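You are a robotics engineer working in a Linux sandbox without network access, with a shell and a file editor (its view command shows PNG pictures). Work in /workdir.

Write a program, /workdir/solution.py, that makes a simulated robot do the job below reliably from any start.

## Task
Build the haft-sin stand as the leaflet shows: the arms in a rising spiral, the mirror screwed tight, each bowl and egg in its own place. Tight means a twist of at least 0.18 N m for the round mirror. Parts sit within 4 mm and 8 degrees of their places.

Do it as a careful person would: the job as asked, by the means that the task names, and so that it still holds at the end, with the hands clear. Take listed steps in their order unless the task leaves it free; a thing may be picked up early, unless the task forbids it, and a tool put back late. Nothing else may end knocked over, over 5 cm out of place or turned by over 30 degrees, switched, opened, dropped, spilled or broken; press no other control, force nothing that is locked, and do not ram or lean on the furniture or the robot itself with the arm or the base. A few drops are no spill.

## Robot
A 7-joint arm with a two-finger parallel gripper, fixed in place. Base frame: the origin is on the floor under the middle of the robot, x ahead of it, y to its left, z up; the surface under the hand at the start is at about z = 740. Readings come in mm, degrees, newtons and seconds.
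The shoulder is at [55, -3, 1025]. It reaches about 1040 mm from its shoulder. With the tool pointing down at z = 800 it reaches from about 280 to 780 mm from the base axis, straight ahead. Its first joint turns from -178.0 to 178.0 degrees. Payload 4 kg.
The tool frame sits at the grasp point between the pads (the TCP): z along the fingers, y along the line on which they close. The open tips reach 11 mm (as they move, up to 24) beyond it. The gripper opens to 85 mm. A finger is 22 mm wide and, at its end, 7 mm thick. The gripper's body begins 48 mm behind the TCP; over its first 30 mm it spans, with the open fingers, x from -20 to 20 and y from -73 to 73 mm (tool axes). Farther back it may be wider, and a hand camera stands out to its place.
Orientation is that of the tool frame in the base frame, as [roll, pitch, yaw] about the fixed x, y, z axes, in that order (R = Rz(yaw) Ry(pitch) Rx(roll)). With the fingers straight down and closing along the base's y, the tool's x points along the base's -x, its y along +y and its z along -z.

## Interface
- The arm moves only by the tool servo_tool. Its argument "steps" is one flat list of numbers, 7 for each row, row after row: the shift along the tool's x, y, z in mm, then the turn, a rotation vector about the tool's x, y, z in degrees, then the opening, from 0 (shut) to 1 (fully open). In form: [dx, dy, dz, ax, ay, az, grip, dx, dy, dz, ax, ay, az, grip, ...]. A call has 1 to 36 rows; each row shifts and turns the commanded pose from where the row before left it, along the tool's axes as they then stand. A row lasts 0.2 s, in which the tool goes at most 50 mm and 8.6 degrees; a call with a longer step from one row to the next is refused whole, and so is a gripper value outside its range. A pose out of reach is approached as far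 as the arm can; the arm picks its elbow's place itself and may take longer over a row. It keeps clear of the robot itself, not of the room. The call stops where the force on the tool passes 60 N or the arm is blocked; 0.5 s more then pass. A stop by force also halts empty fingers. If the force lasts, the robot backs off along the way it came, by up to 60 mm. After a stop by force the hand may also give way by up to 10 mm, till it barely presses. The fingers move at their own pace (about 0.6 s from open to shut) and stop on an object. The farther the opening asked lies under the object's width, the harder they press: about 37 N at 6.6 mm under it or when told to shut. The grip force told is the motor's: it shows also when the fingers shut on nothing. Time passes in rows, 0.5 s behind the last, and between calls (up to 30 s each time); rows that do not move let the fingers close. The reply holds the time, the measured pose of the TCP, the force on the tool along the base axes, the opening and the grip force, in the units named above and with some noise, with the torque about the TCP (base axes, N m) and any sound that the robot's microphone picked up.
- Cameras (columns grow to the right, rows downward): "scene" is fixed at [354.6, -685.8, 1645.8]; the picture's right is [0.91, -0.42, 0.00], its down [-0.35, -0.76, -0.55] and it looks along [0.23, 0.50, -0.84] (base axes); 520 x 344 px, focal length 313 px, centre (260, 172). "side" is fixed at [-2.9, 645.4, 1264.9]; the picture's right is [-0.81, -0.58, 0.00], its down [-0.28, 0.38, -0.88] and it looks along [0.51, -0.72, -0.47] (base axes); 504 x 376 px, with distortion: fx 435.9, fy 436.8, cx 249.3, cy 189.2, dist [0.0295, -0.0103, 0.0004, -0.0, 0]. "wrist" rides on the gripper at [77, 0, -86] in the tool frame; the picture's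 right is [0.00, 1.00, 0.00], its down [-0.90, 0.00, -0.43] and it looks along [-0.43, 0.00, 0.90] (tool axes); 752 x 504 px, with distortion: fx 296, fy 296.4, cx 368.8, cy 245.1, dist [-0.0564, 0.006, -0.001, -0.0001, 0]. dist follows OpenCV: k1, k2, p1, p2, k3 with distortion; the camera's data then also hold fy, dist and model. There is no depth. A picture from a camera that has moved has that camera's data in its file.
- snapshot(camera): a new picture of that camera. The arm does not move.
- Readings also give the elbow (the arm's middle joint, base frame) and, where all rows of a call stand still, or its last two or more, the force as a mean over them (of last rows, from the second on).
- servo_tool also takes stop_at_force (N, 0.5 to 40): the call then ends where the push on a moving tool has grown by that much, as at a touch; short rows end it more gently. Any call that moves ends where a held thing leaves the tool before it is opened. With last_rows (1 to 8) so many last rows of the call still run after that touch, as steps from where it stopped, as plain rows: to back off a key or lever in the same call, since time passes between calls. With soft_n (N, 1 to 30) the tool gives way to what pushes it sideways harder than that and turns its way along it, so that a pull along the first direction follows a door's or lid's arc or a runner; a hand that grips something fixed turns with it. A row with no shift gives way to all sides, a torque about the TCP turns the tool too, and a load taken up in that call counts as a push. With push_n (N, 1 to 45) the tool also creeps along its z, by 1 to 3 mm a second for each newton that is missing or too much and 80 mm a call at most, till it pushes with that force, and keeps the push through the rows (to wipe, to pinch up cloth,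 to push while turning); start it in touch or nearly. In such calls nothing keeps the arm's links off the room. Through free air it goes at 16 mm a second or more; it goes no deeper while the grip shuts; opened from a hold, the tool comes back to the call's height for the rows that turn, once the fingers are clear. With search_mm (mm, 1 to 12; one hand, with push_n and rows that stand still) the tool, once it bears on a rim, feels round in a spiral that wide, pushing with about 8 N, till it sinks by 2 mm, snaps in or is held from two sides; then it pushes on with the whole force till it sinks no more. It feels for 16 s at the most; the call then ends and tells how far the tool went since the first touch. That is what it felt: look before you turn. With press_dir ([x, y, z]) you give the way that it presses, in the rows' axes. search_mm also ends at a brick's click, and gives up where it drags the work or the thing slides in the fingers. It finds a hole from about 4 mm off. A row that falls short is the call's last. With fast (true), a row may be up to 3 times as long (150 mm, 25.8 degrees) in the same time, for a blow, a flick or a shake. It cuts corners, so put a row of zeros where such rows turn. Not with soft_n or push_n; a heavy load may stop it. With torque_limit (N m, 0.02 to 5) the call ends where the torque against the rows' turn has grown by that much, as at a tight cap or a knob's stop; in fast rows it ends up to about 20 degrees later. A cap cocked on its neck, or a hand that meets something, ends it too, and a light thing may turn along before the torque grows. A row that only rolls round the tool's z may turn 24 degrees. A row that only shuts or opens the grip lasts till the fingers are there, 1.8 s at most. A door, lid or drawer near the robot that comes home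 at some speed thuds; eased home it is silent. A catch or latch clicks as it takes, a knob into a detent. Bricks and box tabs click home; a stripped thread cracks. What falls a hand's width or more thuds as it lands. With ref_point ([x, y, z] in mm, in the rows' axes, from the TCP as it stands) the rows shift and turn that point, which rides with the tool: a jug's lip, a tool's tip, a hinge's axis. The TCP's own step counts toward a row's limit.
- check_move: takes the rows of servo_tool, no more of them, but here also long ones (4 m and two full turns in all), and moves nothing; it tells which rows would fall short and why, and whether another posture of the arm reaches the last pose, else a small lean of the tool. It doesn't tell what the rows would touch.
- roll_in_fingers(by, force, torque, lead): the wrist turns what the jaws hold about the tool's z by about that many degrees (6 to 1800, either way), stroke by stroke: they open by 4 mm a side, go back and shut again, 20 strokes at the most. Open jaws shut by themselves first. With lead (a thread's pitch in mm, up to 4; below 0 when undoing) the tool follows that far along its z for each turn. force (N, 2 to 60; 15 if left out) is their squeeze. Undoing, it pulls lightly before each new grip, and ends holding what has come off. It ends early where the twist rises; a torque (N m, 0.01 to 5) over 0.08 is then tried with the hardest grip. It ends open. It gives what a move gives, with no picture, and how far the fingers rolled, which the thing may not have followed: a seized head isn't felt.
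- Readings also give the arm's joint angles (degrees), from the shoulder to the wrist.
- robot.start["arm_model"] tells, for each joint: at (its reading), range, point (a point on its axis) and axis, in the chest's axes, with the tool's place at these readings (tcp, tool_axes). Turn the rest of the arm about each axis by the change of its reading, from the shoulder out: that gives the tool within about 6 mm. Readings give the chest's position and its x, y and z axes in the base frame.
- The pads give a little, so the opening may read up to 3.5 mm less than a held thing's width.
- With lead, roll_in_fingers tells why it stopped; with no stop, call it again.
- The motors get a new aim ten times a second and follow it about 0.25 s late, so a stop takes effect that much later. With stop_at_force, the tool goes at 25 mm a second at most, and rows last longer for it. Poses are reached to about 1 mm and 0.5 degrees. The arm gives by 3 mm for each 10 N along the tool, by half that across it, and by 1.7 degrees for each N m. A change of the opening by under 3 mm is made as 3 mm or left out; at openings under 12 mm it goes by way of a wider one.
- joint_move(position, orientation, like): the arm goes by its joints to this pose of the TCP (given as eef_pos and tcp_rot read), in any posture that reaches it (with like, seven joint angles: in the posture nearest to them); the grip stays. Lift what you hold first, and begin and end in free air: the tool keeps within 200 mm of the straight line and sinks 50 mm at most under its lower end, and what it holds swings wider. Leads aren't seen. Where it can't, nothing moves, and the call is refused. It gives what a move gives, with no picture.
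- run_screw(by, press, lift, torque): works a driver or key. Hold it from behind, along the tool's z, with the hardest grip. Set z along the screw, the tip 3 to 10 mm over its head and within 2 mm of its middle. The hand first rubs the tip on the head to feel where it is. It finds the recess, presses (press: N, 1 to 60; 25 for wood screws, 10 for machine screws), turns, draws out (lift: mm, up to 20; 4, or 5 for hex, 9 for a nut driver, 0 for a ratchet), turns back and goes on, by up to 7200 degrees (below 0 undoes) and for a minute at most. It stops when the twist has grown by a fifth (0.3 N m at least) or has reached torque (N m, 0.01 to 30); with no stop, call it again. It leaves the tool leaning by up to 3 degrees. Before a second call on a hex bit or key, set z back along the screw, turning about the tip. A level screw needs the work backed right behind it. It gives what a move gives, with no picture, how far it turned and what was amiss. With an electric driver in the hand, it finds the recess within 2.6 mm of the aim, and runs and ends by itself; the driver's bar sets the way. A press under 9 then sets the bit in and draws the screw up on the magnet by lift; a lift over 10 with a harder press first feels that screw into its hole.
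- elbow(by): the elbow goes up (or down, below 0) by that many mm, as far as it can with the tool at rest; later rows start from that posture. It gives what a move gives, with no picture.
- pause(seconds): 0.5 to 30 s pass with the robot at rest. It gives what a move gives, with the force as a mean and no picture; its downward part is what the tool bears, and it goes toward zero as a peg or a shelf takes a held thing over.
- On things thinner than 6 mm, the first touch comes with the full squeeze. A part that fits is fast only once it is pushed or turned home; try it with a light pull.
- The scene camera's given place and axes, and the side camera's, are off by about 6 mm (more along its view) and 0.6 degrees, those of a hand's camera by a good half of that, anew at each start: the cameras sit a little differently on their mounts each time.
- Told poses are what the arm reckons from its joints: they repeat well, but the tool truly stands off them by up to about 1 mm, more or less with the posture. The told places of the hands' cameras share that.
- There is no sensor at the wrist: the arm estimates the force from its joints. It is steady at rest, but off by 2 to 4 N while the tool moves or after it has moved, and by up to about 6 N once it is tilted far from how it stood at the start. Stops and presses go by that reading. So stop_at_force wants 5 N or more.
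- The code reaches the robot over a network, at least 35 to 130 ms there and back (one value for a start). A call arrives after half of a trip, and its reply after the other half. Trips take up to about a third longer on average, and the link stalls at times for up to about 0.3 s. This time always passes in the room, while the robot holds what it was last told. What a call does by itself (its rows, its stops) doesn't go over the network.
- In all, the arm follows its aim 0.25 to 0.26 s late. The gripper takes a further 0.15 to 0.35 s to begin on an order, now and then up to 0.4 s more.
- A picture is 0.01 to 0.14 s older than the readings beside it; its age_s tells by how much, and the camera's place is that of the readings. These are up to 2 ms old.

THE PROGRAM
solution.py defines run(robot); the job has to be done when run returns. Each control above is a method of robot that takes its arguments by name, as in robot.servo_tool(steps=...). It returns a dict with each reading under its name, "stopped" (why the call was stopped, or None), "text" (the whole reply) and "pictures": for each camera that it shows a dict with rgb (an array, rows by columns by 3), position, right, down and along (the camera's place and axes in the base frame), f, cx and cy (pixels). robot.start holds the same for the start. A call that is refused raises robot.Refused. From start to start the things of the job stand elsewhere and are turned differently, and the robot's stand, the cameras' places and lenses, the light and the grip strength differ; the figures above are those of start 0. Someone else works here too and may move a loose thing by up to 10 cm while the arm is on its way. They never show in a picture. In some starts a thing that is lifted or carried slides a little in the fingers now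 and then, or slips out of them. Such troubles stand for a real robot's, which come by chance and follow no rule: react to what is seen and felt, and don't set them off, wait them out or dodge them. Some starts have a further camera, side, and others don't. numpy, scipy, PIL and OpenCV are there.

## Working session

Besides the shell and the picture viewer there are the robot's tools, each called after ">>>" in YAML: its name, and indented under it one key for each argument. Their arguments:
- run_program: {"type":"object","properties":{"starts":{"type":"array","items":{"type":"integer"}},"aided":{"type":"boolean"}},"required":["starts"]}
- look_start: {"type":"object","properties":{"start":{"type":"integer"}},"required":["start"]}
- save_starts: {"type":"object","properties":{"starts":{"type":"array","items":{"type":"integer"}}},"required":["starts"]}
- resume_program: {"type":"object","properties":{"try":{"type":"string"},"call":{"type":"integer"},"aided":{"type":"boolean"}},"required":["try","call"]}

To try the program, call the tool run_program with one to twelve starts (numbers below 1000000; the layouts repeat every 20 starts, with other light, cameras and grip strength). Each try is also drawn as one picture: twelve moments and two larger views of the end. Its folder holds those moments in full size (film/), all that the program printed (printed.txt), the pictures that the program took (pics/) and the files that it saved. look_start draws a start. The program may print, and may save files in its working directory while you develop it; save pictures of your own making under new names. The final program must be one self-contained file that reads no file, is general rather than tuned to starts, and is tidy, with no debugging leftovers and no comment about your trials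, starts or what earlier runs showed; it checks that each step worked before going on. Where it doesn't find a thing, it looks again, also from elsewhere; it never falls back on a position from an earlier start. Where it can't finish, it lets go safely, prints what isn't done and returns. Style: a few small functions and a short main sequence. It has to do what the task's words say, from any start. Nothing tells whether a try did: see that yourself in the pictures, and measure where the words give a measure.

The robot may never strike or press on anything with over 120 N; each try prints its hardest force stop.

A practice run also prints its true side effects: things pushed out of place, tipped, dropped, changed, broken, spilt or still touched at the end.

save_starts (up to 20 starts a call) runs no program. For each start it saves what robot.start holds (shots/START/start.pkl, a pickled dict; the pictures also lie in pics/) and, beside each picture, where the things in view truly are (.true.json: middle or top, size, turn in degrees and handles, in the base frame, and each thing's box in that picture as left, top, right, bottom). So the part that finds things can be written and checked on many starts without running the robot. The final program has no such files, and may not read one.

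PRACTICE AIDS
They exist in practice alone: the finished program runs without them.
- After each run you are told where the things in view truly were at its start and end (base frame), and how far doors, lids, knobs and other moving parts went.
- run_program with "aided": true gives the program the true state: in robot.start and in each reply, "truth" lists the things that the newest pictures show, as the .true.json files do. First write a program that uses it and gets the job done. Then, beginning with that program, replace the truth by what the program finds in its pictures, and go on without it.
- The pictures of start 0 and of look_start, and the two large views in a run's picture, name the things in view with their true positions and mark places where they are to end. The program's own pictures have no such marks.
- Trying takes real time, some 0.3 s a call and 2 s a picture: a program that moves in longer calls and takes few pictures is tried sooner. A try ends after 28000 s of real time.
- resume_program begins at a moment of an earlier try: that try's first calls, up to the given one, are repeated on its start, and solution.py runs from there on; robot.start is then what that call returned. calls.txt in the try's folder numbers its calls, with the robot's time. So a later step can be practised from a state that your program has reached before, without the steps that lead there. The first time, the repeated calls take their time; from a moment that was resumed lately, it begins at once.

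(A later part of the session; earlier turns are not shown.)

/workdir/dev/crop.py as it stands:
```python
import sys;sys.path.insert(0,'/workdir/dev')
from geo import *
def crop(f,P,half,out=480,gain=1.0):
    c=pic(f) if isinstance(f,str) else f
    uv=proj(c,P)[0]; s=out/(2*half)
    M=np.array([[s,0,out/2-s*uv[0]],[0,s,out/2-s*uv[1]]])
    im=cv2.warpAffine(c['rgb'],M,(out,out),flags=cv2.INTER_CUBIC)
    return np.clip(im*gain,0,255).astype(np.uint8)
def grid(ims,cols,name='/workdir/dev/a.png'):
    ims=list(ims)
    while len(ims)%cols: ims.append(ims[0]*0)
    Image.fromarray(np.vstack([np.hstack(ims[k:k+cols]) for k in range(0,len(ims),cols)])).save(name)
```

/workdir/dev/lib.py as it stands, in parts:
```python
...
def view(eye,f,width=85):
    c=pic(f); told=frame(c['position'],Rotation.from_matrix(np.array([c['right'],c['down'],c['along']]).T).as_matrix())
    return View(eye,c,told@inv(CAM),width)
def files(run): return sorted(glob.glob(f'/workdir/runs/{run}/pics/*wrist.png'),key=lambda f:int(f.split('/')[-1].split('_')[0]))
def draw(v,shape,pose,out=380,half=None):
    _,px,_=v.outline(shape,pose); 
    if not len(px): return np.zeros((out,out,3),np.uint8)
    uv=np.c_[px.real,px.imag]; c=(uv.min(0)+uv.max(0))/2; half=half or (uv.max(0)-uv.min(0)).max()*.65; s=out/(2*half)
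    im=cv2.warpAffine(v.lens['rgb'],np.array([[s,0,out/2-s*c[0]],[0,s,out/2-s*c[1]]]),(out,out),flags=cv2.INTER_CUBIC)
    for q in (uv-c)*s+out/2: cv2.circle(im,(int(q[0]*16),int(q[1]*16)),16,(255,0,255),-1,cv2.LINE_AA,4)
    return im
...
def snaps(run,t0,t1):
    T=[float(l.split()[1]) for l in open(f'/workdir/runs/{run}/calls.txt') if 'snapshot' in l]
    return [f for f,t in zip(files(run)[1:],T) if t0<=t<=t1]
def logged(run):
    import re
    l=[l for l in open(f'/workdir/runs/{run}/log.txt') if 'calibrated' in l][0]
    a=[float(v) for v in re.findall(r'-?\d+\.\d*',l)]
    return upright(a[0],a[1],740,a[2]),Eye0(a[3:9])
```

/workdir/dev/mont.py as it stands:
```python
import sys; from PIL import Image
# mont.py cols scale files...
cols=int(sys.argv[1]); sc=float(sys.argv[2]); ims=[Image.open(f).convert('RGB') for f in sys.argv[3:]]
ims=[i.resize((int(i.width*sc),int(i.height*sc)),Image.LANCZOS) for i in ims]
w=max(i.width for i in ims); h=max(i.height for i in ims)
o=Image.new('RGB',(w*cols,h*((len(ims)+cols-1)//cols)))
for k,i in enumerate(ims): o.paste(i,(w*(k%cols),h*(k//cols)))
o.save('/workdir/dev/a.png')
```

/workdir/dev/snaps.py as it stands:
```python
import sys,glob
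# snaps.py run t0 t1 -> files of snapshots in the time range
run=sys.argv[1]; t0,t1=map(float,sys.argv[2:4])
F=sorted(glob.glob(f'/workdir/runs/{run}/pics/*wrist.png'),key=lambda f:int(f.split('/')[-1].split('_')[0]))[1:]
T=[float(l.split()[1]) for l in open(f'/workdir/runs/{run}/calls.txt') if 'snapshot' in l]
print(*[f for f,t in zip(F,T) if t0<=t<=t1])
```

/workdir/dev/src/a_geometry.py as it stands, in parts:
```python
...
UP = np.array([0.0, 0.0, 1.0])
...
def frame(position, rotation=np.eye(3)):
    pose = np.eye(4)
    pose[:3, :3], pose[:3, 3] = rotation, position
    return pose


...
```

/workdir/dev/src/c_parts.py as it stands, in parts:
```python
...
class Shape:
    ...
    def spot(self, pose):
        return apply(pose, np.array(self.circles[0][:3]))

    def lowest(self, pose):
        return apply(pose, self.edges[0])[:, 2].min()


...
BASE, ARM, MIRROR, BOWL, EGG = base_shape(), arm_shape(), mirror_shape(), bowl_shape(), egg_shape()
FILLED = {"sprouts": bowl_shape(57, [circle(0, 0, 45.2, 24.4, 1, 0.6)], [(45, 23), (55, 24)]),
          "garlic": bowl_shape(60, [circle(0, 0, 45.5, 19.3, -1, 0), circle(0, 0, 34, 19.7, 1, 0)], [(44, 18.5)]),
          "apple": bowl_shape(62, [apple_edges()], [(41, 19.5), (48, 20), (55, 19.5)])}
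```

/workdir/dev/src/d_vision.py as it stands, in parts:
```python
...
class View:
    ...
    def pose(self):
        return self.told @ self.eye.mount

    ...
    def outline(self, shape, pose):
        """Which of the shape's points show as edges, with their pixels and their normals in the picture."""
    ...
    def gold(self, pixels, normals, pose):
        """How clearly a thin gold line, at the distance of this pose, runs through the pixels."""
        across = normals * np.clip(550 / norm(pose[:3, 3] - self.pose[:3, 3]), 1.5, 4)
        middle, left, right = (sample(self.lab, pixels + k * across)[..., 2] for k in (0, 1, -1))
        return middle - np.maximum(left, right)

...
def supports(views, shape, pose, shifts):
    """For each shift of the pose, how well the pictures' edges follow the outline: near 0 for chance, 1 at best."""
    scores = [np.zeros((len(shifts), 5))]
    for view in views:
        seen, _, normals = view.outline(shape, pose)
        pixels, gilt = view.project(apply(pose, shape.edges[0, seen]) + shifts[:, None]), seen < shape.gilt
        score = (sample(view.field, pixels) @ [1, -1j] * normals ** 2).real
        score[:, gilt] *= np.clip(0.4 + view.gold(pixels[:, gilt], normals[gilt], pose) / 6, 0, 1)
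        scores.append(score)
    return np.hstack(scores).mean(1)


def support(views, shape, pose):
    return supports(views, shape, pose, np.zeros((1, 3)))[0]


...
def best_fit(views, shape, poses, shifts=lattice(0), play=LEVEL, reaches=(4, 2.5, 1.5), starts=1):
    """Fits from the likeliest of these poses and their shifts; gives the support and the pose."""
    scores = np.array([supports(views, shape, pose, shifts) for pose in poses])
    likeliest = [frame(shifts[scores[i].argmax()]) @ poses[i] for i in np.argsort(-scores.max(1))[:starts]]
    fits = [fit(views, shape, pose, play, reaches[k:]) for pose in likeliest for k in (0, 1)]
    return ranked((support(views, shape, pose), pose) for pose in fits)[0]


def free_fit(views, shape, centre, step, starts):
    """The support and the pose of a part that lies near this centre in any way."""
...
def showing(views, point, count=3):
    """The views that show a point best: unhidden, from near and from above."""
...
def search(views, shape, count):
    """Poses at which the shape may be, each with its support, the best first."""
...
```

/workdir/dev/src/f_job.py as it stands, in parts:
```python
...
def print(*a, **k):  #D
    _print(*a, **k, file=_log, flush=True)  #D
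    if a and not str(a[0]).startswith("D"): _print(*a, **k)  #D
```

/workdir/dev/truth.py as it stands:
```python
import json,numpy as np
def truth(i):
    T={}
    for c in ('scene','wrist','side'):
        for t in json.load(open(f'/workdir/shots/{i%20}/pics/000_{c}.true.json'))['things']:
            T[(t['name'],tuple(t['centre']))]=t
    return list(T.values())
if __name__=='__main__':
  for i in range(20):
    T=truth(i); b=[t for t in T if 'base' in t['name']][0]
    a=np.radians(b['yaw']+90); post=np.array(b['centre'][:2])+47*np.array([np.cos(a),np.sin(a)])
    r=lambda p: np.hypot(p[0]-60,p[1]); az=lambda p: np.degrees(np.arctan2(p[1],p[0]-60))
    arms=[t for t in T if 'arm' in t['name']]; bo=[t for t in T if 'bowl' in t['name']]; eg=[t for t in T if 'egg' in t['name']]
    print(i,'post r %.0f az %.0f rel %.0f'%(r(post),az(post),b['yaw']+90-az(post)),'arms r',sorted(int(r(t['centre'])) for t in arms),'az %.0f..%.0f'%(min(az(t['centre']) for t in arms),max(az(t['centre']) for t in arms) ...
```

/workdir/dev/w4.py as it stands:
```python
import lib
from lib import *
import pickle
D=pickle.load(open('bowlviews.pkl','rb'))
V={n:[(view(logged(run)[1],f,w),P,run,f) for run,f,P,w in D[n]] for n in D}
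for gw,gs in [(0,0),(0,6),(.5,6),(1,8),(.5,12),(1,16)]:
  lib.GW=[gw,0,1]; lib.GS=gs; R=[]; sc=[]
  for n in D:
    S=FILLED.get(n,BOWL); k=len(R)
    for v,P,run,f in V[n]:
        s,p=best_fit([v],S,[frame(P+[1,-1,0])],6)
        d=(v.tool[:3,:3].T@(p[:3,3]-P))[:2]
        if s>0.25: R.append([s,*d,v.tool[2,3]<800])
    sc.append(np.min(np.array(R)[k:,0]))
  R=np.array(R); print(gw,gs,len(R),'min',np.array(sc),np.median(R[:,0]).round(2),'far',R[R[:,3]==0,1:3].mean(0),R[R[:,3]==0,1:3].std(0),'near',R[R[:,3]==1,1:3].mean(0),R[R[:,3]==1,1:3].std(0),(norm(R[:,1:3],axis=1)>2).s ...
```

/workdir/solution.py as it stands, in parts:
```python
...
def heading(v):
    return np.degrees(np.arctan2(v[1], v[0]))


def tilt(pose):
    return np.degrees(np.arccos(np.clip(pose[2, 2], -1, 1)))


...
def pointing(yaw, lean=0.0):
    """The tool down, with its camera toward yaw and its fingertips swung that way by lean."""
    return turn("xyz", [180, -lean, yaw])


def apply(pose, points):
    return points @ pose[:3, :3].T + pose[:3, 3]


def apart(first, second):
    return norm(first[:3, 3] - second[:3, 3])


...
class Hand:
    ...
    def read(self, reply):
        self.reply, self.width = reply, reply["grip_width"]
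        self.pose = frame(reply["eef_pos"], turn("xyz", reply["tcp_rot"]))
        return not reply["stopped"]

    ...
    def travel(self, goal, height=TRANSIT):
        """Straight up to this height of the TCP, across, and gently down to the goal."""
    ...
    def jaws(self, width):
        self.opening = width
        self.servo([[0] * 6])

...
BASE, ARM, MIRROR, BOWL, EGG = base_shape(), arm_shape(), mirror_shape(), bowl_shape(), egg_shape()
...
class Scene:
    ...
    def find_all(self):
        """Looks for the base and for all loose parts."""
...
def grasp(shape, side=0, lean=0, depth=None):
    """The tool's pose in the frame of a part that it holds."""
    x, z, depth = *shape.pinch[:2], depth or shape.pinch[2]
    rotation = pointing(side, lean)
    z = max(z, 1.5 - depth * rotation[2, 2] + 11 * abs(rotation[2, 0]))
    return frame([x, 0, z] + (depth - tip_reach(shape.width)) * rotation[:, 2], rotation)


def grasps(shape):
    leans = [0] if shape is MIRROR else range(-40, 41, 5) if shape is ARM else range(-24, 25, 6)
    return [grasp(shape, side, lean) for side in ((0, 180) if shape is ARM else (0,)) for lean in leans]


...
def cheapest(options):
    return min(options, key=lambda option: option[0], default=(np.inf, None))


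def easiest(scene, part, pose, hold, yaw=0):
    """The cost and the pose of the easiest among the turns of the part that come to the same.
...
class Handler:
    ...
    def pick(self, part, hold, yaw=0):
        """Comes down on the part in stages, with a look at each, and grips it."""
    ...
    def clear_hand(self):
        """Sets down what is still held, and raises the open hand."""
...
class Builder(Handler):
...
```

```bash
cd /workdir; head -40 runs/033_start16/log.txt | cut -c1-420
```

```text
D base [0.8 0.8 0.3 0.3 0.3]
D calibrated [ 471.1  536.8 -125.5] [ 1.3 -1.1  1.7 -0.  -0.1  0.3] [0.87, 0.83, 0.83, 0.84, 0.86, 0.89, 0.87, 0.88, 0.89, 0.88, 0.88]
D arm 0.71 [ 257.6  736.3 -122.7]; D arm 0.7 [120.2 522.8  57.3]; D arm 0.69 [ 151.8  804.2 -123.1]; D arm 0.69 [ 115.8  632.6 -122.8]; D arm 0.69 [ 13.9 591.2  57.2]; D arm 0.69 [ 222.   564.1 -122.8]; D arm 0.6 [155.8 694.4  57.1]; 
D egg 0.9 [577.    9.4   0. ]; D egg 0.84 [488.2  98.8   0. ]; D egg 0.83 [532.8  54.5   0. ]; D egg 0.82 [444.1 144.2   0. ]; 
D yellow egg 9; D blue egg 6; D red egg 2; D pink egg 5; 
D uts 0.43 [625.3 312.6   0. ]; 
D   stray 0.6 [690.6 250.7 760.2] [(np.float64(0.63), 'samanu', [686.0, 247.2, 756.5], np.float64(786.1), 154), (np.float64(0.63), 'senjed', [686.0, 247.2, 756.5], np.float64(786.1), 154), (np.float64(0.63), 'garlic', [686.0, 247.2, 756.5], np.float64(786.1), 154), (np.float64(0.62), 'apple', [684.0, 249.5, 759.7], np.float64(790.7), 160), (np.float64(0.63), 'sumac', [686.0, 247.2, 756.5], np.float64(786.1), 154), (n
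D   stray 0.56 [684.  116.8 784.1] [(np.float64(0.59), 'senjed', [679.7, 122.1, 778.7], np.float64(809.2), 158), (np.float64(0.59), 'garlic', [679.7, 122.1, 778.7], np.float64(809.2), 158), (np.float64(0.54), 'apple', [679.4, 122.4, 779.0], np.float64(809.6), 158), (np.float64(0.59), 'sumac', [679.7, 122.1, 778.7], np.float64(809.2), 158), (np.float64(0.59), 'coins', [679.7, 122.1, 778.7], np.float64(809.2), 158)]
D   stray 0.52 [770.5 -11.2 941.3] [(np.float64(0.17), 'garlic', [775.0, -5.7, 931.6], np.float64(937.7), 101), (np.float64(0.16), 'apple', [769.8, -5.5, 936.3], np.float64(969.3), 179), (np.float64(0.16), 'sumac', [769.6, -5.7, 936.1], np.float64(969.1), 180), (np.float64(0.16), 'coins', [769.6, -5.7, 936.1], np.float64(969.1), 180)]
D   stray 0.49 [503.7 181.7 762.6] [(np.float64(0.62), 'garlic', [502.7, 185.7, 756.9], np.float64(787.1), 156), (np.float64(0.59), 'apple', [502.7, 188.1, 760.6], np.float64(791.4), 159), (np.float64(0.62), 'sumac', [502.7, 185.7, 756.9], np.float64(787.1), 156), (np.float64(0.62), 'coins', [502.7, 185.7, 756.9], np.float64(787.1), 156)]
D   stray 0.49 [802.7  26.3 891.2] [(np.float64(0.18), 'apple', [797.7, 27.7, 898.8], np.float64(930.6), 165), (np.float64(0.25), 'sumac', [802.7, 22.0, 893.5], np.float64(918.6), 140), (np.float64(0.25), 'coins', [802.7, 22.0, 893.5], np.float64(918.6), 140)]
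D   stray 0.49 [624.5 181.9 770.2] [(np.float64(0.47), 'apple', [624.9, 185.0, 766.8], np.float64(797.6), 159), (np.float64(0.48), 'sumac', [624.7, 184.8, 766.7], np.float64(797.3), 158), (np.float64(0.48), 'coins', [624.7, 184.8, 766.7], np.float64(797.3), 158)]
D   stray 0.49 [571.4 254.7 755.3] [(np.float64(0.58), 'apple', [564.8, 252.3, 754.5], np.float64(785.9), 162), (np.float64(0.6), 'coins', [565.7, 252.5, 753.6], np.float64(784.6), 160)]
D   stray 0.47 [678.7 254.9 777.7] [(np.float64(0.58), 'apple', [683.5, 249.4, 763.8], np.float64(796.2), 169)]
D   stray 0.47 [809.1 -40.6 858.4] [(np.float64(0.21), 'apple', [807.1, -38.6, 854.3], np.float64(880.5), 143)]
D sprouts 0; D samanu 7; D senjed 0; D garlic 0; D apple 0; D sumac 0; 
D ror 0.58 [600.3  87.1 135.2]; 
Trouble: there is no way to grasp sprouts
D time 758.1 [ 809.4  -37.4 1011.4] 85.2
D inspect 0.91 [-0.1 -0.1  0. ]
D arm 0.75 [155.8 694.8  57.1]; D arm 0.74 [ 151.6  804.7 -122.8]; D arm 0.72 [120.3 522.8  57.3]; D arm 0.72 [ 222.1  564.2 -122.9]; D arm 0.72 [ 14.1 591.2  57.4]; D arm 0.72 [ 115.9  632.6 -122.9]; D arm 0.71 [ 257.8  736.1 -122.8]; 
D egg 0.88 [577.3   9.2   0. ]; D egg 0.85 [488.3  98.5   0. ]; D egg 0.82 [533.2  53.6   0. ]; D egg 0.8 [443.6 143.9   0. ]; 
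D yellow egg 6; D blue egg 8; D red egg 2; D pink egg 7; 

D   stray 0.64 [684.  118.9 780.1] [(np.float64(0.62), 'sprouts', [679.4, 128.3, 775.3], np.float64(806.6), 161), (np.float64(0.62), 'samanu', [679.4, 128.3, 775.3], np.float64(806.6), 161), (np.float64(0.62), 'senjed', [679.4, 128.3, 775.3], np.float64(806.6), 161), (np.float64(0.62), 'garlic', [679.4, 128.3, 775.3], np.float64(806.6), 161), (np.float64(0.59), 'apple', [679.5, 128.1, 774.6], np.float64(805.9), 161),
D   stray 0.62 [630.6 318.2 762.5] [(np.float64(0.64), 'samanu', [630.2, 318.8, 757.0], np.float64(782.5), 141), (np.float64(0.64), 'senjed', [630.2, 318.8, 757.0], np.float64(782.5), 141), (np.float64(0.64), 'garlic', [630.2, 318.8, 757.0], np.float64(782.5), 141), (np.float64(0.56), 'apple', [627.1, 312.8, 759.6], np.float64(791.1), 162), (np.float64(0.64), 'sumac', [630.2, 318.8, 757.0], np.float64(782.5), 141), (
D   stray 0.61 [684.4 244.5 758.9] [(np.float64(0.62), 'senjed', [683.5, 250.6, 758.0], np.float64(788.7), 159), (np.float64(0.62), 'garlic', [683.5, 250.6, 758.0], np.float64(788.7), 159), (np.float64(0.61), 'apple', [683.6, 250.2, 760.5], np.float64(791.3), 159), (np.float64(0.62), 'sumac', [683.5, 250.6, 758.0], np.float64(788.7), 159), (np.float64(0.62), 'coins', [683.5, 250.6, 758.0], np.float64(788.7), 159)]
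D   stray 0.54 [502.2 182.3 756.3] [(np.float64(0.63), 'garlic', [502.3, 185.8, 758.5], np.float64(788.8), 157), (np.float64(0.59), 'apple', [504.0, 187.7, 760.8], np.float64(791.1), 157), (np.float64(0.63), 'sumac', [502.3, 185.8, 758.5], np.float64(788.8), 157), (np.float64(0.63), 'coins', [502.3, 185.8, 758.5], np.float64(788.8), 157)]
D   stray 0.53 [625.3 185.5 765.1] [(np.float64(0.49), 'apple', [623.0, 187.2, 764.4], np.float64(795.5), 160), (np.float64(0.53), 'sumac', [623.3, 184.5, 766.5], np.float64(796.3), 155), (np.float64(0.53), 'coins', [623.3, 184.5, 766.5], np.float64(796.3), 155)]
D   stray 0.52 [741.6 200.8 773.1] [(np.float64(0.53), 'apple', [743.2, 191.0, 761.5], np.float64(793.3), 165), (np.float64(0.52), 'coins', [747.7, 199.6, 764.4], np.float64(789.4), 139)]
D   stray 0.51 [557.  246.8 753.2] [(np.float64(0.61), 'coins', [560.9, 252.8, 757.2], np.float64(788.6), 162)]
D sprouts 0; D samanu 0; D senjed 0; D garlic 0; D apple 0; D sumac 0; D coins 0; 
D ror 0.62 [600.5  87.3 135.1]; 
Trouble: there is no way to grasp sprouts
D time 1363.1 [555.7 250.4 906.3] 85.2
D inspect 0.91 [ 0.  0. -0.]
D arm 0.73 [ 14.1 590.9  57.3]; D arm 0.72 [155.8 694.4  57.2]; D arm 0.72 [ 151.9  804.1 -123.2]; D arm 0.71 [ 115.9  632.5 -122.8]; D arm 0.7 [ 258.   735.9 -123. ]; D arm 0.69 [ 222.1  564.1 -122.9]; D arm 0.69 [120.3 522.6  57.3]; 
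D egg 0.88 [444. 144.   0.]; D egg 0.88 [577.2   9.4   0. ]; D egg 0.82 [488.3  98.9   0. ]; D egg 0.8 [533.   53.3   0. ]; 
D yellow egg 6; D blue egg 2; D red egg 4; D pink egg 4; 
```

```bash
cd /workdir/dev; cat > w6.py <<'E'
from lib import *
run='033_start16'; B,e=logged(run); V=[view(e,f) for f in files(run)[1:10]]
ims=[]
for t in truth(16):
    if 'bowl' in t['name']:
        P=frame([*t['centre'][:2],746.]); near=showing(V,P[:3,3]+33*UP)
        v=near[0]; seen,px,n=v.outline(BOWL,P); g=seen<BOWL.gilt
        print(t['name'],round(support(near,BOWL,P),2),len(seen),g.sum(),np.percentile(v.gold(px[g],n[g],P),[10,50,90]),round(best_fit(near,BOWL,[P])[0],2))
        ims.append(draw(v,BOWL,P,240,half=35))
print([(round(s,2),p[:2,3]) for s,p in search(V,BOWL,30)[:9]])
grid(ims,7)
E
OMP_NUM_THREADS=1 python w6.py; sed -n '/def outline/,/def gold/p' src/d_vision.py
```

```text
small bowl of garlic 0.29 79 53 [-2.12 -0.02  1.21] 0.27
small bowl of wheat sprouts 0.32 78 71 [-1.77 -0.77  0.39] 0.31
small bowl of samanu pudding 0.4 100 69 [-1.02  0.95  2.32] 0.42
small bowl of senjed berries 0.24 77 61 [-4.04 -2.54 -0.98] 0.26
small bowl of apple 0.28 95 69 [-6.07 -1.48 -0.2 ] 0.28
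small bowl of sumac 0.31 106 78 [-1.21  0.08  1.95] 0.3
small bowl of coins 0.27 84 67 [-2.23 -0.89  0.56] 0.25
[(np.float64(0.42), array([625.37, 312.52])), (np.float64(0.3), array([623.44, 188.04])), (np.float64(0.3), array([685.7 , 250.48])), (np.float64(0.27), array([683.76, 126.33])), (np.float64(0.27), array([746.19, 188.56])), (np.float64(0.26), array([499.25, 187.86])), (np.float64(0.26), array([472.73, 537.51])), (np.float64(0.25), array([562.16, 249.39])), (np.float64(0.23), array([172.1 , 489.35]))]
    def outline(self, shape, pose):
        """Which of the shape's points show as edges, with their pixels and their normals in the picture."""
        points, normals, tangents = shape.edges
        eye = apply(inv(pose), self.pose[:3, 3])
        sight = points - eye
        facing = (normals * sight).sum(1) / norm(sight, axis=1)
        sharp = tangents.any(1)
        seen = np.flatnonzero(np.where(sharp, facing < 0, abs(facing) < 0.05))
        for z, radius in shape.discs:
            share = (z - eye[2]) / sight[seen, 2]
            seen = seen[(share > 1) | (norm(eye[:2] + share[:, None] * sight[seen, :2], axis=1) > radius)]
        tangents = np.where(sharp[seen, None], tangents[seen], np.cross(normals[seen], sight[seen]) / 500)
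        pixels, ahead = self.project(apply(pose, np.array([points[seen], points[seen] + 0.2 * tangents])))
        keep = np.unique(pixels.real // 2.5 + 1j * (pixels.imag // 2.5), return_index=True)[1]
        keep = keep[sample(self.free, pixels[keep]) > 0]
        return seen[keep], pixels[keep], 1j * np.exp(1j * np.angle(ahead - pixels))[keep]

    def gold(self, pixels, normals, pose):
```

View /workdir/dev/a.png

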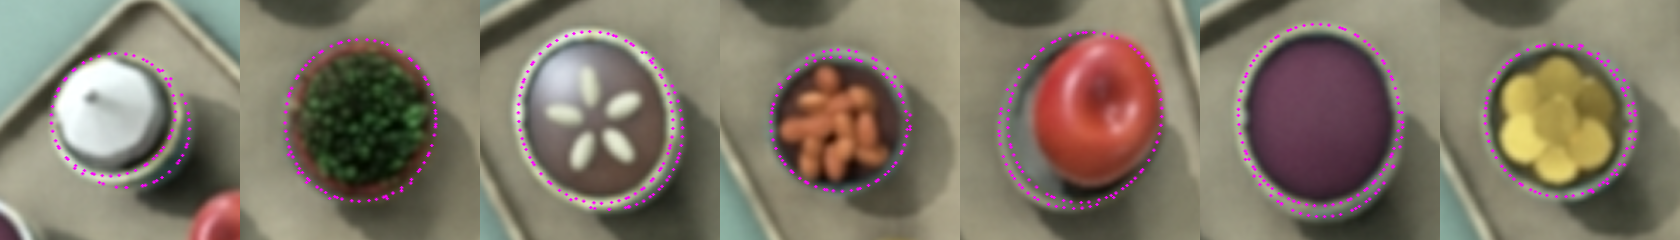

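```bash
cd /workdir/dev; python - <<'E'
p='src/d_vision.py'; s=open(p).read()
s=s.replace('''        score[:, gilt] *= np.clip(0.4 + view.gold(pixels[:, gilt], normals[gilt], pose) / 6, 0, 1)
''','''        if apart(view.pose, pose) < 250:  # from farther off the gold does not show
            score[:, gilt] *= np.clip(0.4 + view.gold(pixels[:, gilt], normals[gilt], pose) / 6, 0, 1)
''').replace("np.clip(550 / norm(pose[:3, 3] - self.pose[:3, 3]), 1.5, 4)","np.clip(550 / apart(pose, self.pose), 1.5, 4)")
open(p,'w').write(s)
E
cat > build.sh <<'E'
#!/bin/bash
cd /workdir; cat dev/src/*.py > solution.py
if [ "$1" = final ]; then sed -i '/#D$/d' solution.py; elif [ -n "$1" ]; then cat "$1" >> solution.py; fi
python -m py_compile solution.py && wc -l solution.py; rm -rf __pycache__
E
cat > exp1.py <<'E'
def run(robot):
    b = Builder(robot); sc, hand = b.scene, b.hand
    b.clear_hand(); sc.find_all()
    B = sc.base.pose
    todo = [(sc.bowls[0], (20, 135), 110, 35), (sc.bowls[4], (-30, -130), 110, -35), (sc.bowls[6], (95, 30), 130, 0), (sc.bowls[3], (120, -140), 100, 40),
            (sc.bowls[1], (30, -55), 120, 30), (sc.eggs[2], (110, 135), 80, 0), (sc.eggs[0], (60, 230), 70, 0), (sc.eggs[1], (-30, 60), 80, 0),
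            (sc.mirror, (60, 310), 100, 10), (sc.arms[0], (-80, -210), 100, 0), (sc.arms[1], (170, -20), 120, 0)]
    for part, (x, y), h, lean in todo:
        try:
            hold = grasp(part.shape, 0, 0)
            options = [(easiest(sc, part, part.pose, g)[0], g) for g in grasps(part.shape)]
            b.pick(part, cheapest(options)[1])
            p = apply(B, np.array([x, y, h + 30.]))
            hand.travel(frame(p, pointing(heading(p - hand.shoulder) + (0 if part.shape is ARM else 70), lean)))
            hand.jaws(85); b.holding = None; part.pose = None
            b.clear_hand()
        except Trouble as t:
            print("Trouble", t); b.holding = None; b.clear_hand()
    print("D SURVEY", hand.reply["time_s"])
    sc.find_all()
    for p in sc.parts: print("D", p.name, None if p.pose is None else (p.pose[:3, 3], round(tilt(p.pose))))
E
OMP_NUM_THREADS=1 python w6.py | tail -1;  OMP_NUM_THREADS=1 python w4.py 2>/dev/null | head -1; ./build.sh dev/exp1.py
```

```text
[(np.float64(0.77), array([685.71, 250.52])), (np.float64(0.76), array([625.37, 312.52])), (np.float64(0.74), array([499.41, 188.3 ])), (np.float64(0.73), array([562.16, 249.39])), (np.float64(0.66), array([623.44, 188.04])), (np.float64(0.62), array([686.69, 126.48])), (np.float64(0.6), array([746.19, 188.56])), (np.float64(0.45), array([433.09, 137.38])), (np.float64(0.44), array([468.55, 533.11]))]
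1259 solution.py
```

>>> run_program:
  starts: [10]

```text
start 10: the program ran to its end; ended at 1914 s after 836 calls; force stops 0; side effects: none; picture: runs/034_start10/film.png
truly, at the start (base frame, mm): marble base middle [527.0, -11.0, 814.0], turned -101.0 degrees; ring arm middle [387.0, 327.0, 753.0], turned -178.0 degrees; ring arm middle [387.0, 264.0, 753.0], turned 2.0 degrees; ring arm middle [392.0, 201.0, 753.0], turned -178.0 degrees; ring arm middle [383.0, 391.0, 753.0], turned 2.0 degrees; ring arm middle [549.0, 397.0, 753.0], turned -178.0 degrees; ring arm middle [549.0, 334.0, 753.0], turned 2.0 degrees; ring arm middle [554.0, 271.0, 753.0], turned -178.0 degrees; small bowl of garlic middle [584.0, -451.0, 776.0], turned -90.0 degrees; small bowl of wheat sprouts middle [496.0, -365.0, 774.0], turned -90.0 degrees; small bowl of samanu pudding middle [583.0, -278.0, 762.0], turned -90.0 degrees; small bowl of senjed berries middle [407.0, -279.0, 766.0], turned -90.0 degrees; small bowl of apple middle [496.0, -451.0, 776.0], turned -90.0 degrees; small bowl of sumac middle [584.0, -364.0, 766.0], turned -90.0 degrees; small bowl of coins middle [495.0, -278.0, 764.0], turned -90.0 degrees; red painted egg middle [336.0, -397.0, 773.0], turned -90.0 degrees
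truly, at the end (base frame, mm): marble base middle [527.0, -11.0, 814.0], turned -101.0 degrees; ring arm middle [413.0, 33.0, 766.0], turned 5.0 degrees; ring arm middle [713.0, 243.0, 747.0], turned 170.0 degrees; ring arm middle [392.0, 201.0, 753.0], turned -178.0 degrees; ring arm middle [383.0, 391.0, 753.0], turned 2.0 degrees; ring arm middle [549.0, 397.0, 753.0], turned -178.0 degrees; ring arm middle [549.0, 334.0, 753.0], turned 2.0 degrees; ring arm middle [554.0, 271.0, 753.0], turned -178.0 degrees; small bowl of garlic middle [576.0, 131.0, 768.0], turned 18.0 degrees; small bowl of wheat sprouts middle [493.0, -153.0, 768.0], turned 157.0 degrees; small bowl of samanu pudding middle [560.0, 57.0, 779.0], turned -159.0 degrees; small bowl of senjed berries middle [407.0, -279.0, 766.0], turned -90.0 degrees; small bowl of apple middle [653.0, 136.0, 766.0], turned 168.0 degrees; small bowl of sumac middle [584.0, -364.0, 766.0], turned -90.0 degrees; small bowl of coins middle [477.0, -32.0, 780.0], turned 141.0 degrees; red painted egg middle [348.0, -157.0, 756.0], turned -7.0 degrees
```

```bash
cd /workdir; sed -n '/SURVEY/,$p' runs/034_start10/log.txt | sed 's/np.float64//g' | cut -c1-330; grep -E "carry|grip|locate" runs/034_start10/log.txt | head -24; T=$(grep SURVEY runs/034_start10/log.txt | awk '{print $3}'); python dev/mont.py 2 1.2 $(python dev/snaps.py 034_start10 $T 9999 | cut -d' ' -f5,6,10,11)
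```

```text
D SURVEY 865.5
D inspect 0.75 [-0.1  0.3  0. ]
D arm 0.75 [753.4 236.3 169.7]; D arm 0.73 [ 597.1  272.7 -177.7]; D arm 0.71 [338.3 389.3   2.2]; D arm 0.7 [ 592.2  399.  -177.9]; D arm 0.69 [504.7 332.4   2.3]; D arm 0.69 [ 435.5  203.4 -178. ]; D arm 0.41 [666.4 250.5  -9.1]; 
D   stray 0.8 [674.7 249.8 754. ] [((0.8), 'an arm', [674.7, 249.9, 753.5], (740.1), 0), ((0.8), 'an arm', [674.7, 249.9, 753.5], (740.1), 0)]
D   stray 0.55 [444.5  37.7 780.6] [((0.73), 'an arm', [446.7, 36.7, 783.9], (745.4), 18)]
D egg 0.77 [ 335.6 -334.     0. ]; D egg 0.42 [ 494.8 -278.8    0. ]; 
D   stray 0.81 [592.9 -84.1 791.4] [((0.87), 'blue egg', [592.9, -83.4, 790.8], (760.9), 2), ((0.87), 'red egg', [592.9, -83.4, 790.8], (760.9), 2), ((0.87), 'pink egg', [592.9, -83.4, 790.8], (760.9), 2)]
D   stray 0.8 [506.8 -48.4 850.1] [((0.15), 'red egg', [512.7, -42.1, 856.2], (828.9), 24), ((0.15), 'pink egg', [512.7, -42.1, 856.2], (828.9), 24)]
D   stray 0.75 [ 347.5 -154.7  756.2] [((0.82), 'red egg', [347.7, -154.9, 755.7], (752.0), 83), ((0.82), 'pink egg', [347.7, -154.9, 755.7], (752.0), 83)]
D   stray 0.73 [523.8 -55.7 884.1] [((0.21), 'pink egg', [519.9, -48.8, 884.0], (897.6), 117)]
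D   stray 0.7 [ 488.3 -275.2  763.8] [((0.76), 'pink egg', [488.4, -275.3, 763.2], (757.4), 79)]
D yellow egg 11; D blue egg 14; D red egg 15; D pink egg 8; 
D uts 0.84 [ 582.9 -364.     0. ]; D anu 0.7 [ 405.1 -278.6    0. ]; D jed 0.5 [574.9 136.2   0. ]; D jed 0.47 [651.7 130.5   0. ]; 
D   stray 0.72 [462.7 -22.3 760.5] [((0.5), 'senjed', [470.9, -27.4, 766.8], (795.9), 152), ((0.5), 'garlic', [470.9, -27.4, 766.8], (795.9), 152), ((0.47), 'apple', [475.2, -28.7, 764.7], (796.9), 168), ((0.5), 'sumac', [470.9, -27.4, 766.8], (795.9), 152), ((0.5), 'coins', [470.9, -27.4, 766.8], (795.9), 152)]
D   stray 0.7 [475.  -31.3 791.2] [((0.71), 'garlic', [476.3, -31.1, 795.2], (762.2), 0), ((0.64), 'apple', [476.5, -31.4, 794.4], (761.5), 5), ((0.76), 'sumac', [476.3, -31.2, 795.5], (762.5), 1), ((0.76), 'coins', [476.3, -31.2, 795.5], (762.5), 1)]
D   stray 0.69 [653.5 138.6 765. ] [((0.57), 'garlic', [653.7, 138.7, 765.1], (779.2), 115), ((0.64), 'apple', [653.5, 138.7, 766.0], (779.8), 115), ((0.59), 'coins', [653.7, 138.7, 765.5], (779.4), 115)]
D   stray 0.67 [576.2 129.8 766.2] [((0.59), 'garlic', [576.9, 128.5, 768.2], (769.1), 92), ((0.61), 'coins', [576.8, 128.7, 768.4], (769.7), 92)]
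D   stray 0.67 [502.3 -52.7 860.8] [((0.19), 'garlic', [497.9, -54.2, 865.3], (891.1), 141)]
D   stray 0.63 [506.6 -55.9 884.8] [((0.21), 'garlic', [505.5, -53.8, 881.7], (888.2), 101)]
D   stray 0.6 [563.9  57.5 773.9] [((0.65), 'garlic', [566.4, 60.3, 772.5], (799.6), 145)]
D sprouts 0; D samanu 0; D senjed 5; D garlic 0; D apple 0; D sumac 6; D coins 13; 

D   stray 0.55 [ 348.4 -369.5  854.1] [((0.28), 'the mirror', [337.2, -356.1, 836.8], (851.6), 145)]
D   stray 0.51 [-22.9 741.5 929.3] [((0.14), 'the mirror', [-30.5, 747.1, 933.1], (949.9), 159)]
D   stray 0.5 [ 577.  -599.8  836.4] [((0.16), 'the mirror', [574.4, -596.2, 838.6], (853.4), 146)]
D   stray 0.49 [428.3 -69.8 745.3] [((0.4), 'the mirror', [430.1, -62.1, 747.1], (765.1), 177)]
D an arm (array([597.1, 272.7, 746. ]), 0)
D an arm (array([338.3, 389.3, 746. ]), 0)
D an arm (array([592.2, 399. , 746. ]), 0)
D an arm (array([504.7, 332.4, 746. ]), 0)
D an arm (array([435.5, 203.4, 746. ]), 0)
D an arm (array([755.6, 235.8, 740.1]), 0)
D an arm (array([373.3,  29. , 745.4]), 18)
D the mirror None
D sprouts (array([484.5, -35. , 795.9]), 152)
D samanu (array([549.7,  51.6, 799.6]), 145)
D senjed (array([ 405.1, -278.6,  746. ]), 0)
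D garlic (array([566. , 159.8, 769.7]), 92)
D apple (array([645.9, 109.7, 779.8]), 115)
D sumac (array([ 582.9, -364. ,  746. ]), 0)
D coins (array([475.8, -31.5, 762.5]), 1)
D yellow egg (array([ 468.6, -253.5,  757.4]), 79)
D blue egg (array([593.5, -82.5, 760.9]), 2)
D red egg (array([ 345.2, -184.6,  752. ]), 83)
D pink egg (array([ 335.6, -334. ,  746. ]), 0)
D   locate 0.76 0.76 [0.4 0.3 0. ]
D   locate 0.79 0.78 [-0.   0.1  0. ]
D   locate 0.78 0.75 [-0.  0.  0.]
D   grip 55.2 21.7 [-0.1 -0.2  0.5  0.3 -0.  -0.2]
D   locate 0.77 0.77 [-0.2 -0.1 -0. ]
D   locate 0.76 0.74 [ 0.1  0.  -0. ]
D   locate 0.74 0.7 [ 0.2 -0.1 -0. ]
D   grip 55.2 21.5 [ 0.1  0.2  0.2 -0.2  0.1  0.1]
D   locate 0.7 0.7 [ 0.2 -0.4 -0. ]
D   locate 0.69 0.66 [ 0.1 -0.1 -0. ]
D   locate 0.68 0.66 [-0. -0. -0.]
D   grip 55.2 22.6 [ 0.  -0.2  0.   0.1  0.2 -0.3]
D   locate 0.73 0.73 [-0.   0.2  0. ]
D   locate 0.71 0.69 [-0.1 -0.   0. ]
D   locate 0.71 0.68 [ 0.2 -0.1  0. ]
D   grip 55.6 21.4 [ 0.3 -0.1 -0.4 -0.1 -0.   0. ]
D   locate 0.65 0.65 [0.6 0.7 0. ]
D   locate 0.73 0.77 [-0.   0.1  0. ]
D   locate 0.77 0.82 [-0. -0.  0.]
D   grip 55.6 21.6 [ 0.3  0.1 -0.3 -0.2 -0.   0.1]
D   locate 0.81 0.81 [0.4 0.  0. ]
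D   locate 0.83 0.8 [-0.  -0.1  0. ]
D   locate 0.81 0.77 [ 0.3 -0.1  0. ]
D   grip 33.2 21.3 [-0.2  0.2 -0.   0.1  0.3 -0. ]
```

View /workdir/dev/a.png

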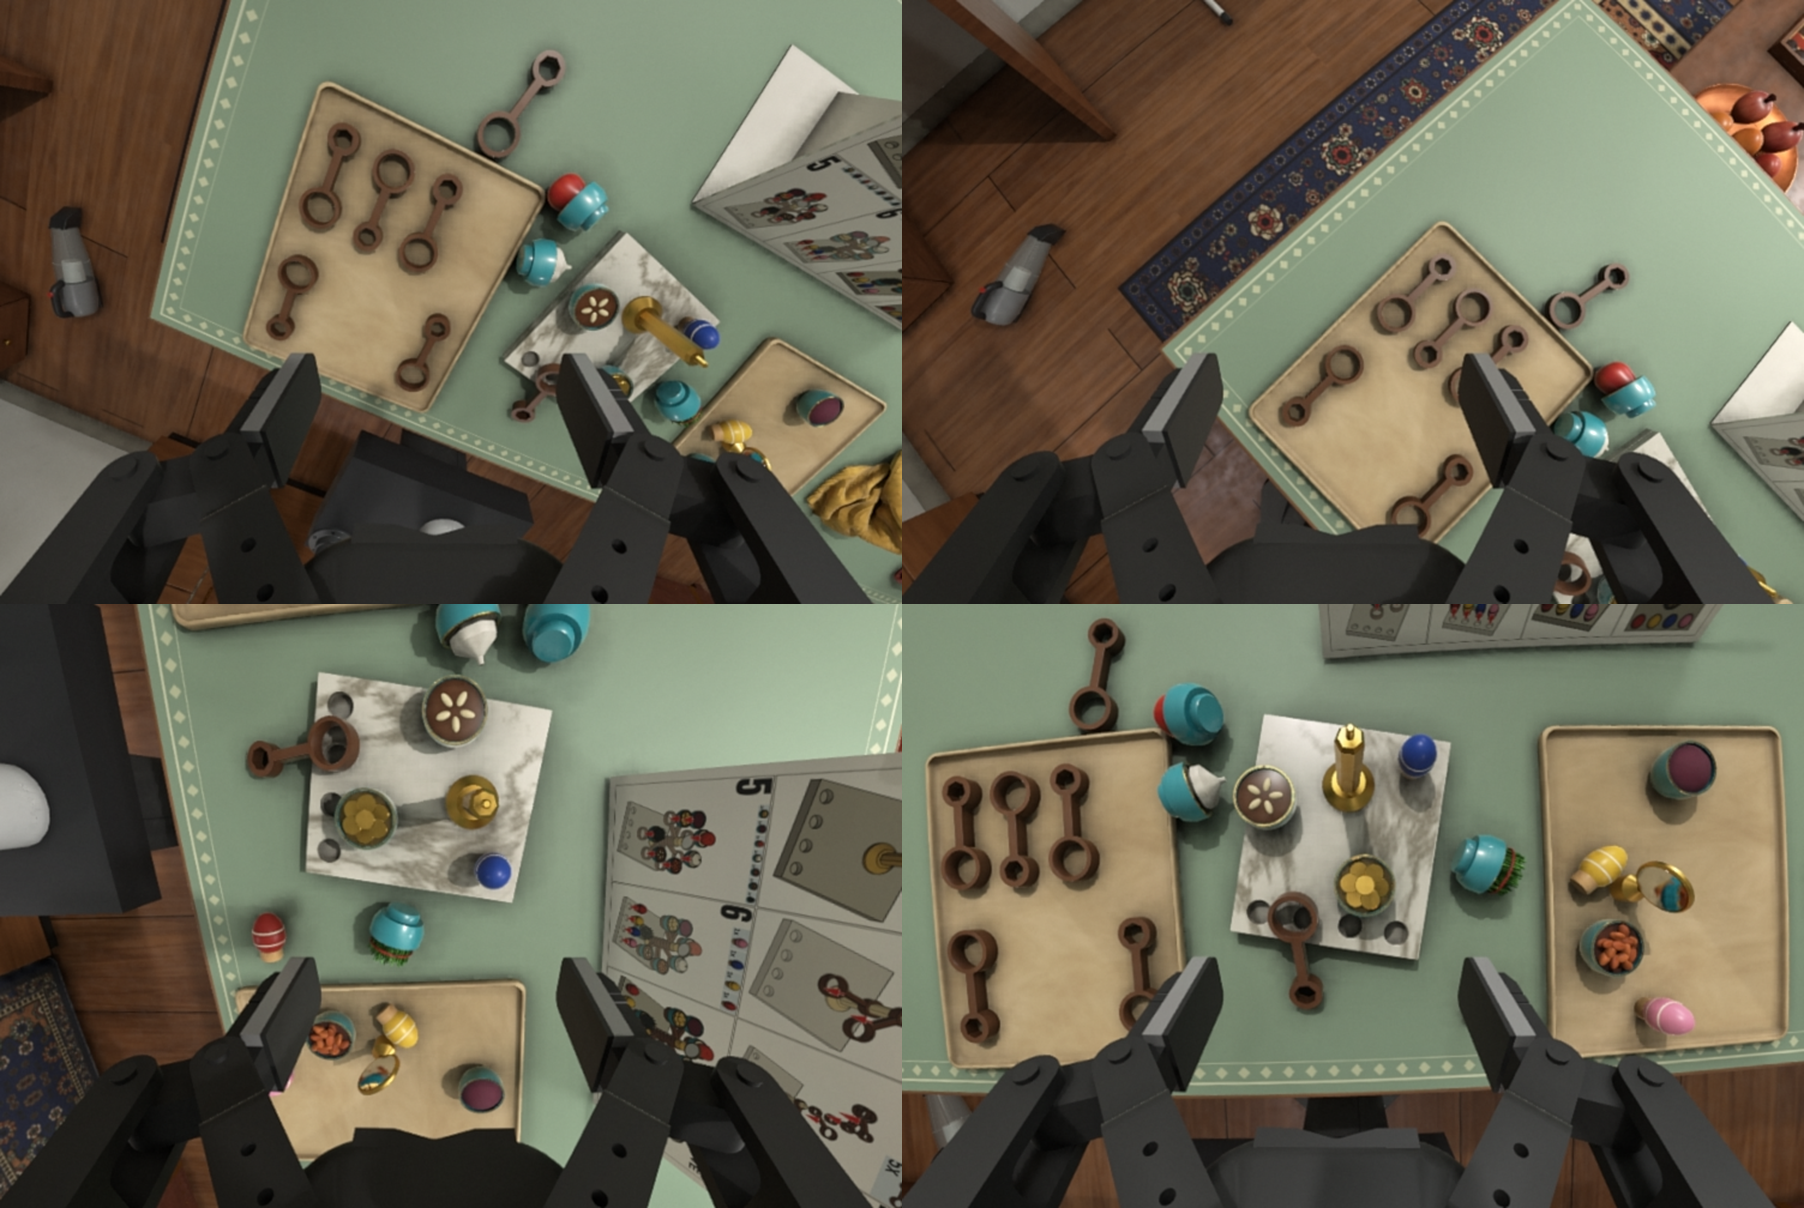

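```bash
cd /workdir/dev; cat > w7.py <<'E'
from lib import *
import pickle
run='034_start10'; B,e=logged(run); F=snaps(run,865,9999); V=[view(e,f) for f in F]
print(len(V))
T=[('garlic',FILLED['garlic'],[576.9,128.5,768.2]),('apple',FILLED['apple'],[653.5,138.7,766]),('sprouts',FILLED['sprouts'],[493,-155,768]),('red',EGG,[347.7,-154.9,755.7]),('yellow',EGG,[488.4,-275.3,763.2])]
ims=[];out={}
for n,S,c in T:
    c=np.array(c); near=showing(V[9:],c,4)
    t=time.time(); s,p=free_fit(near,S,c,2,5); print(n,round(s,2),S.spot(p),tilt(p),S.lowest(p),time.time()-t); out[n]=p
    ims+=[draw(v,S,p,330,half=48*296/norm(v.pose[:3,3]-c)) for v in near[:3]]
grid([ims[i*3+j] for j in range(3) for i in range(5)],5); pickle.dump(out,open('lying.pkl','wb'))
E
OMP_NUM_THREADS=1 python w7.py
```

```text
67
garlic 0.64 [576.78 128.78 768.33] 92.53723960735906 740.4339612487263 3.12691330909729
apple 0.66 [653.37 138.59 765.97] 114.94297145442131 737.9177961981837 4.223170042037964
sprouts 0.71 [ 491.32 -156.09  767.94] 90.7804101236272 739.9631145794423 3.036440849304199
red 0.84 [ 347.6  -154.95  756.13] 83.34370959176525 738.5653171995555 3.1235859394073486
yellow 0.72 [ 488.41 -275.41  763.39] 80.20906420806342 745.6591392230246 2.523113250732422
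```

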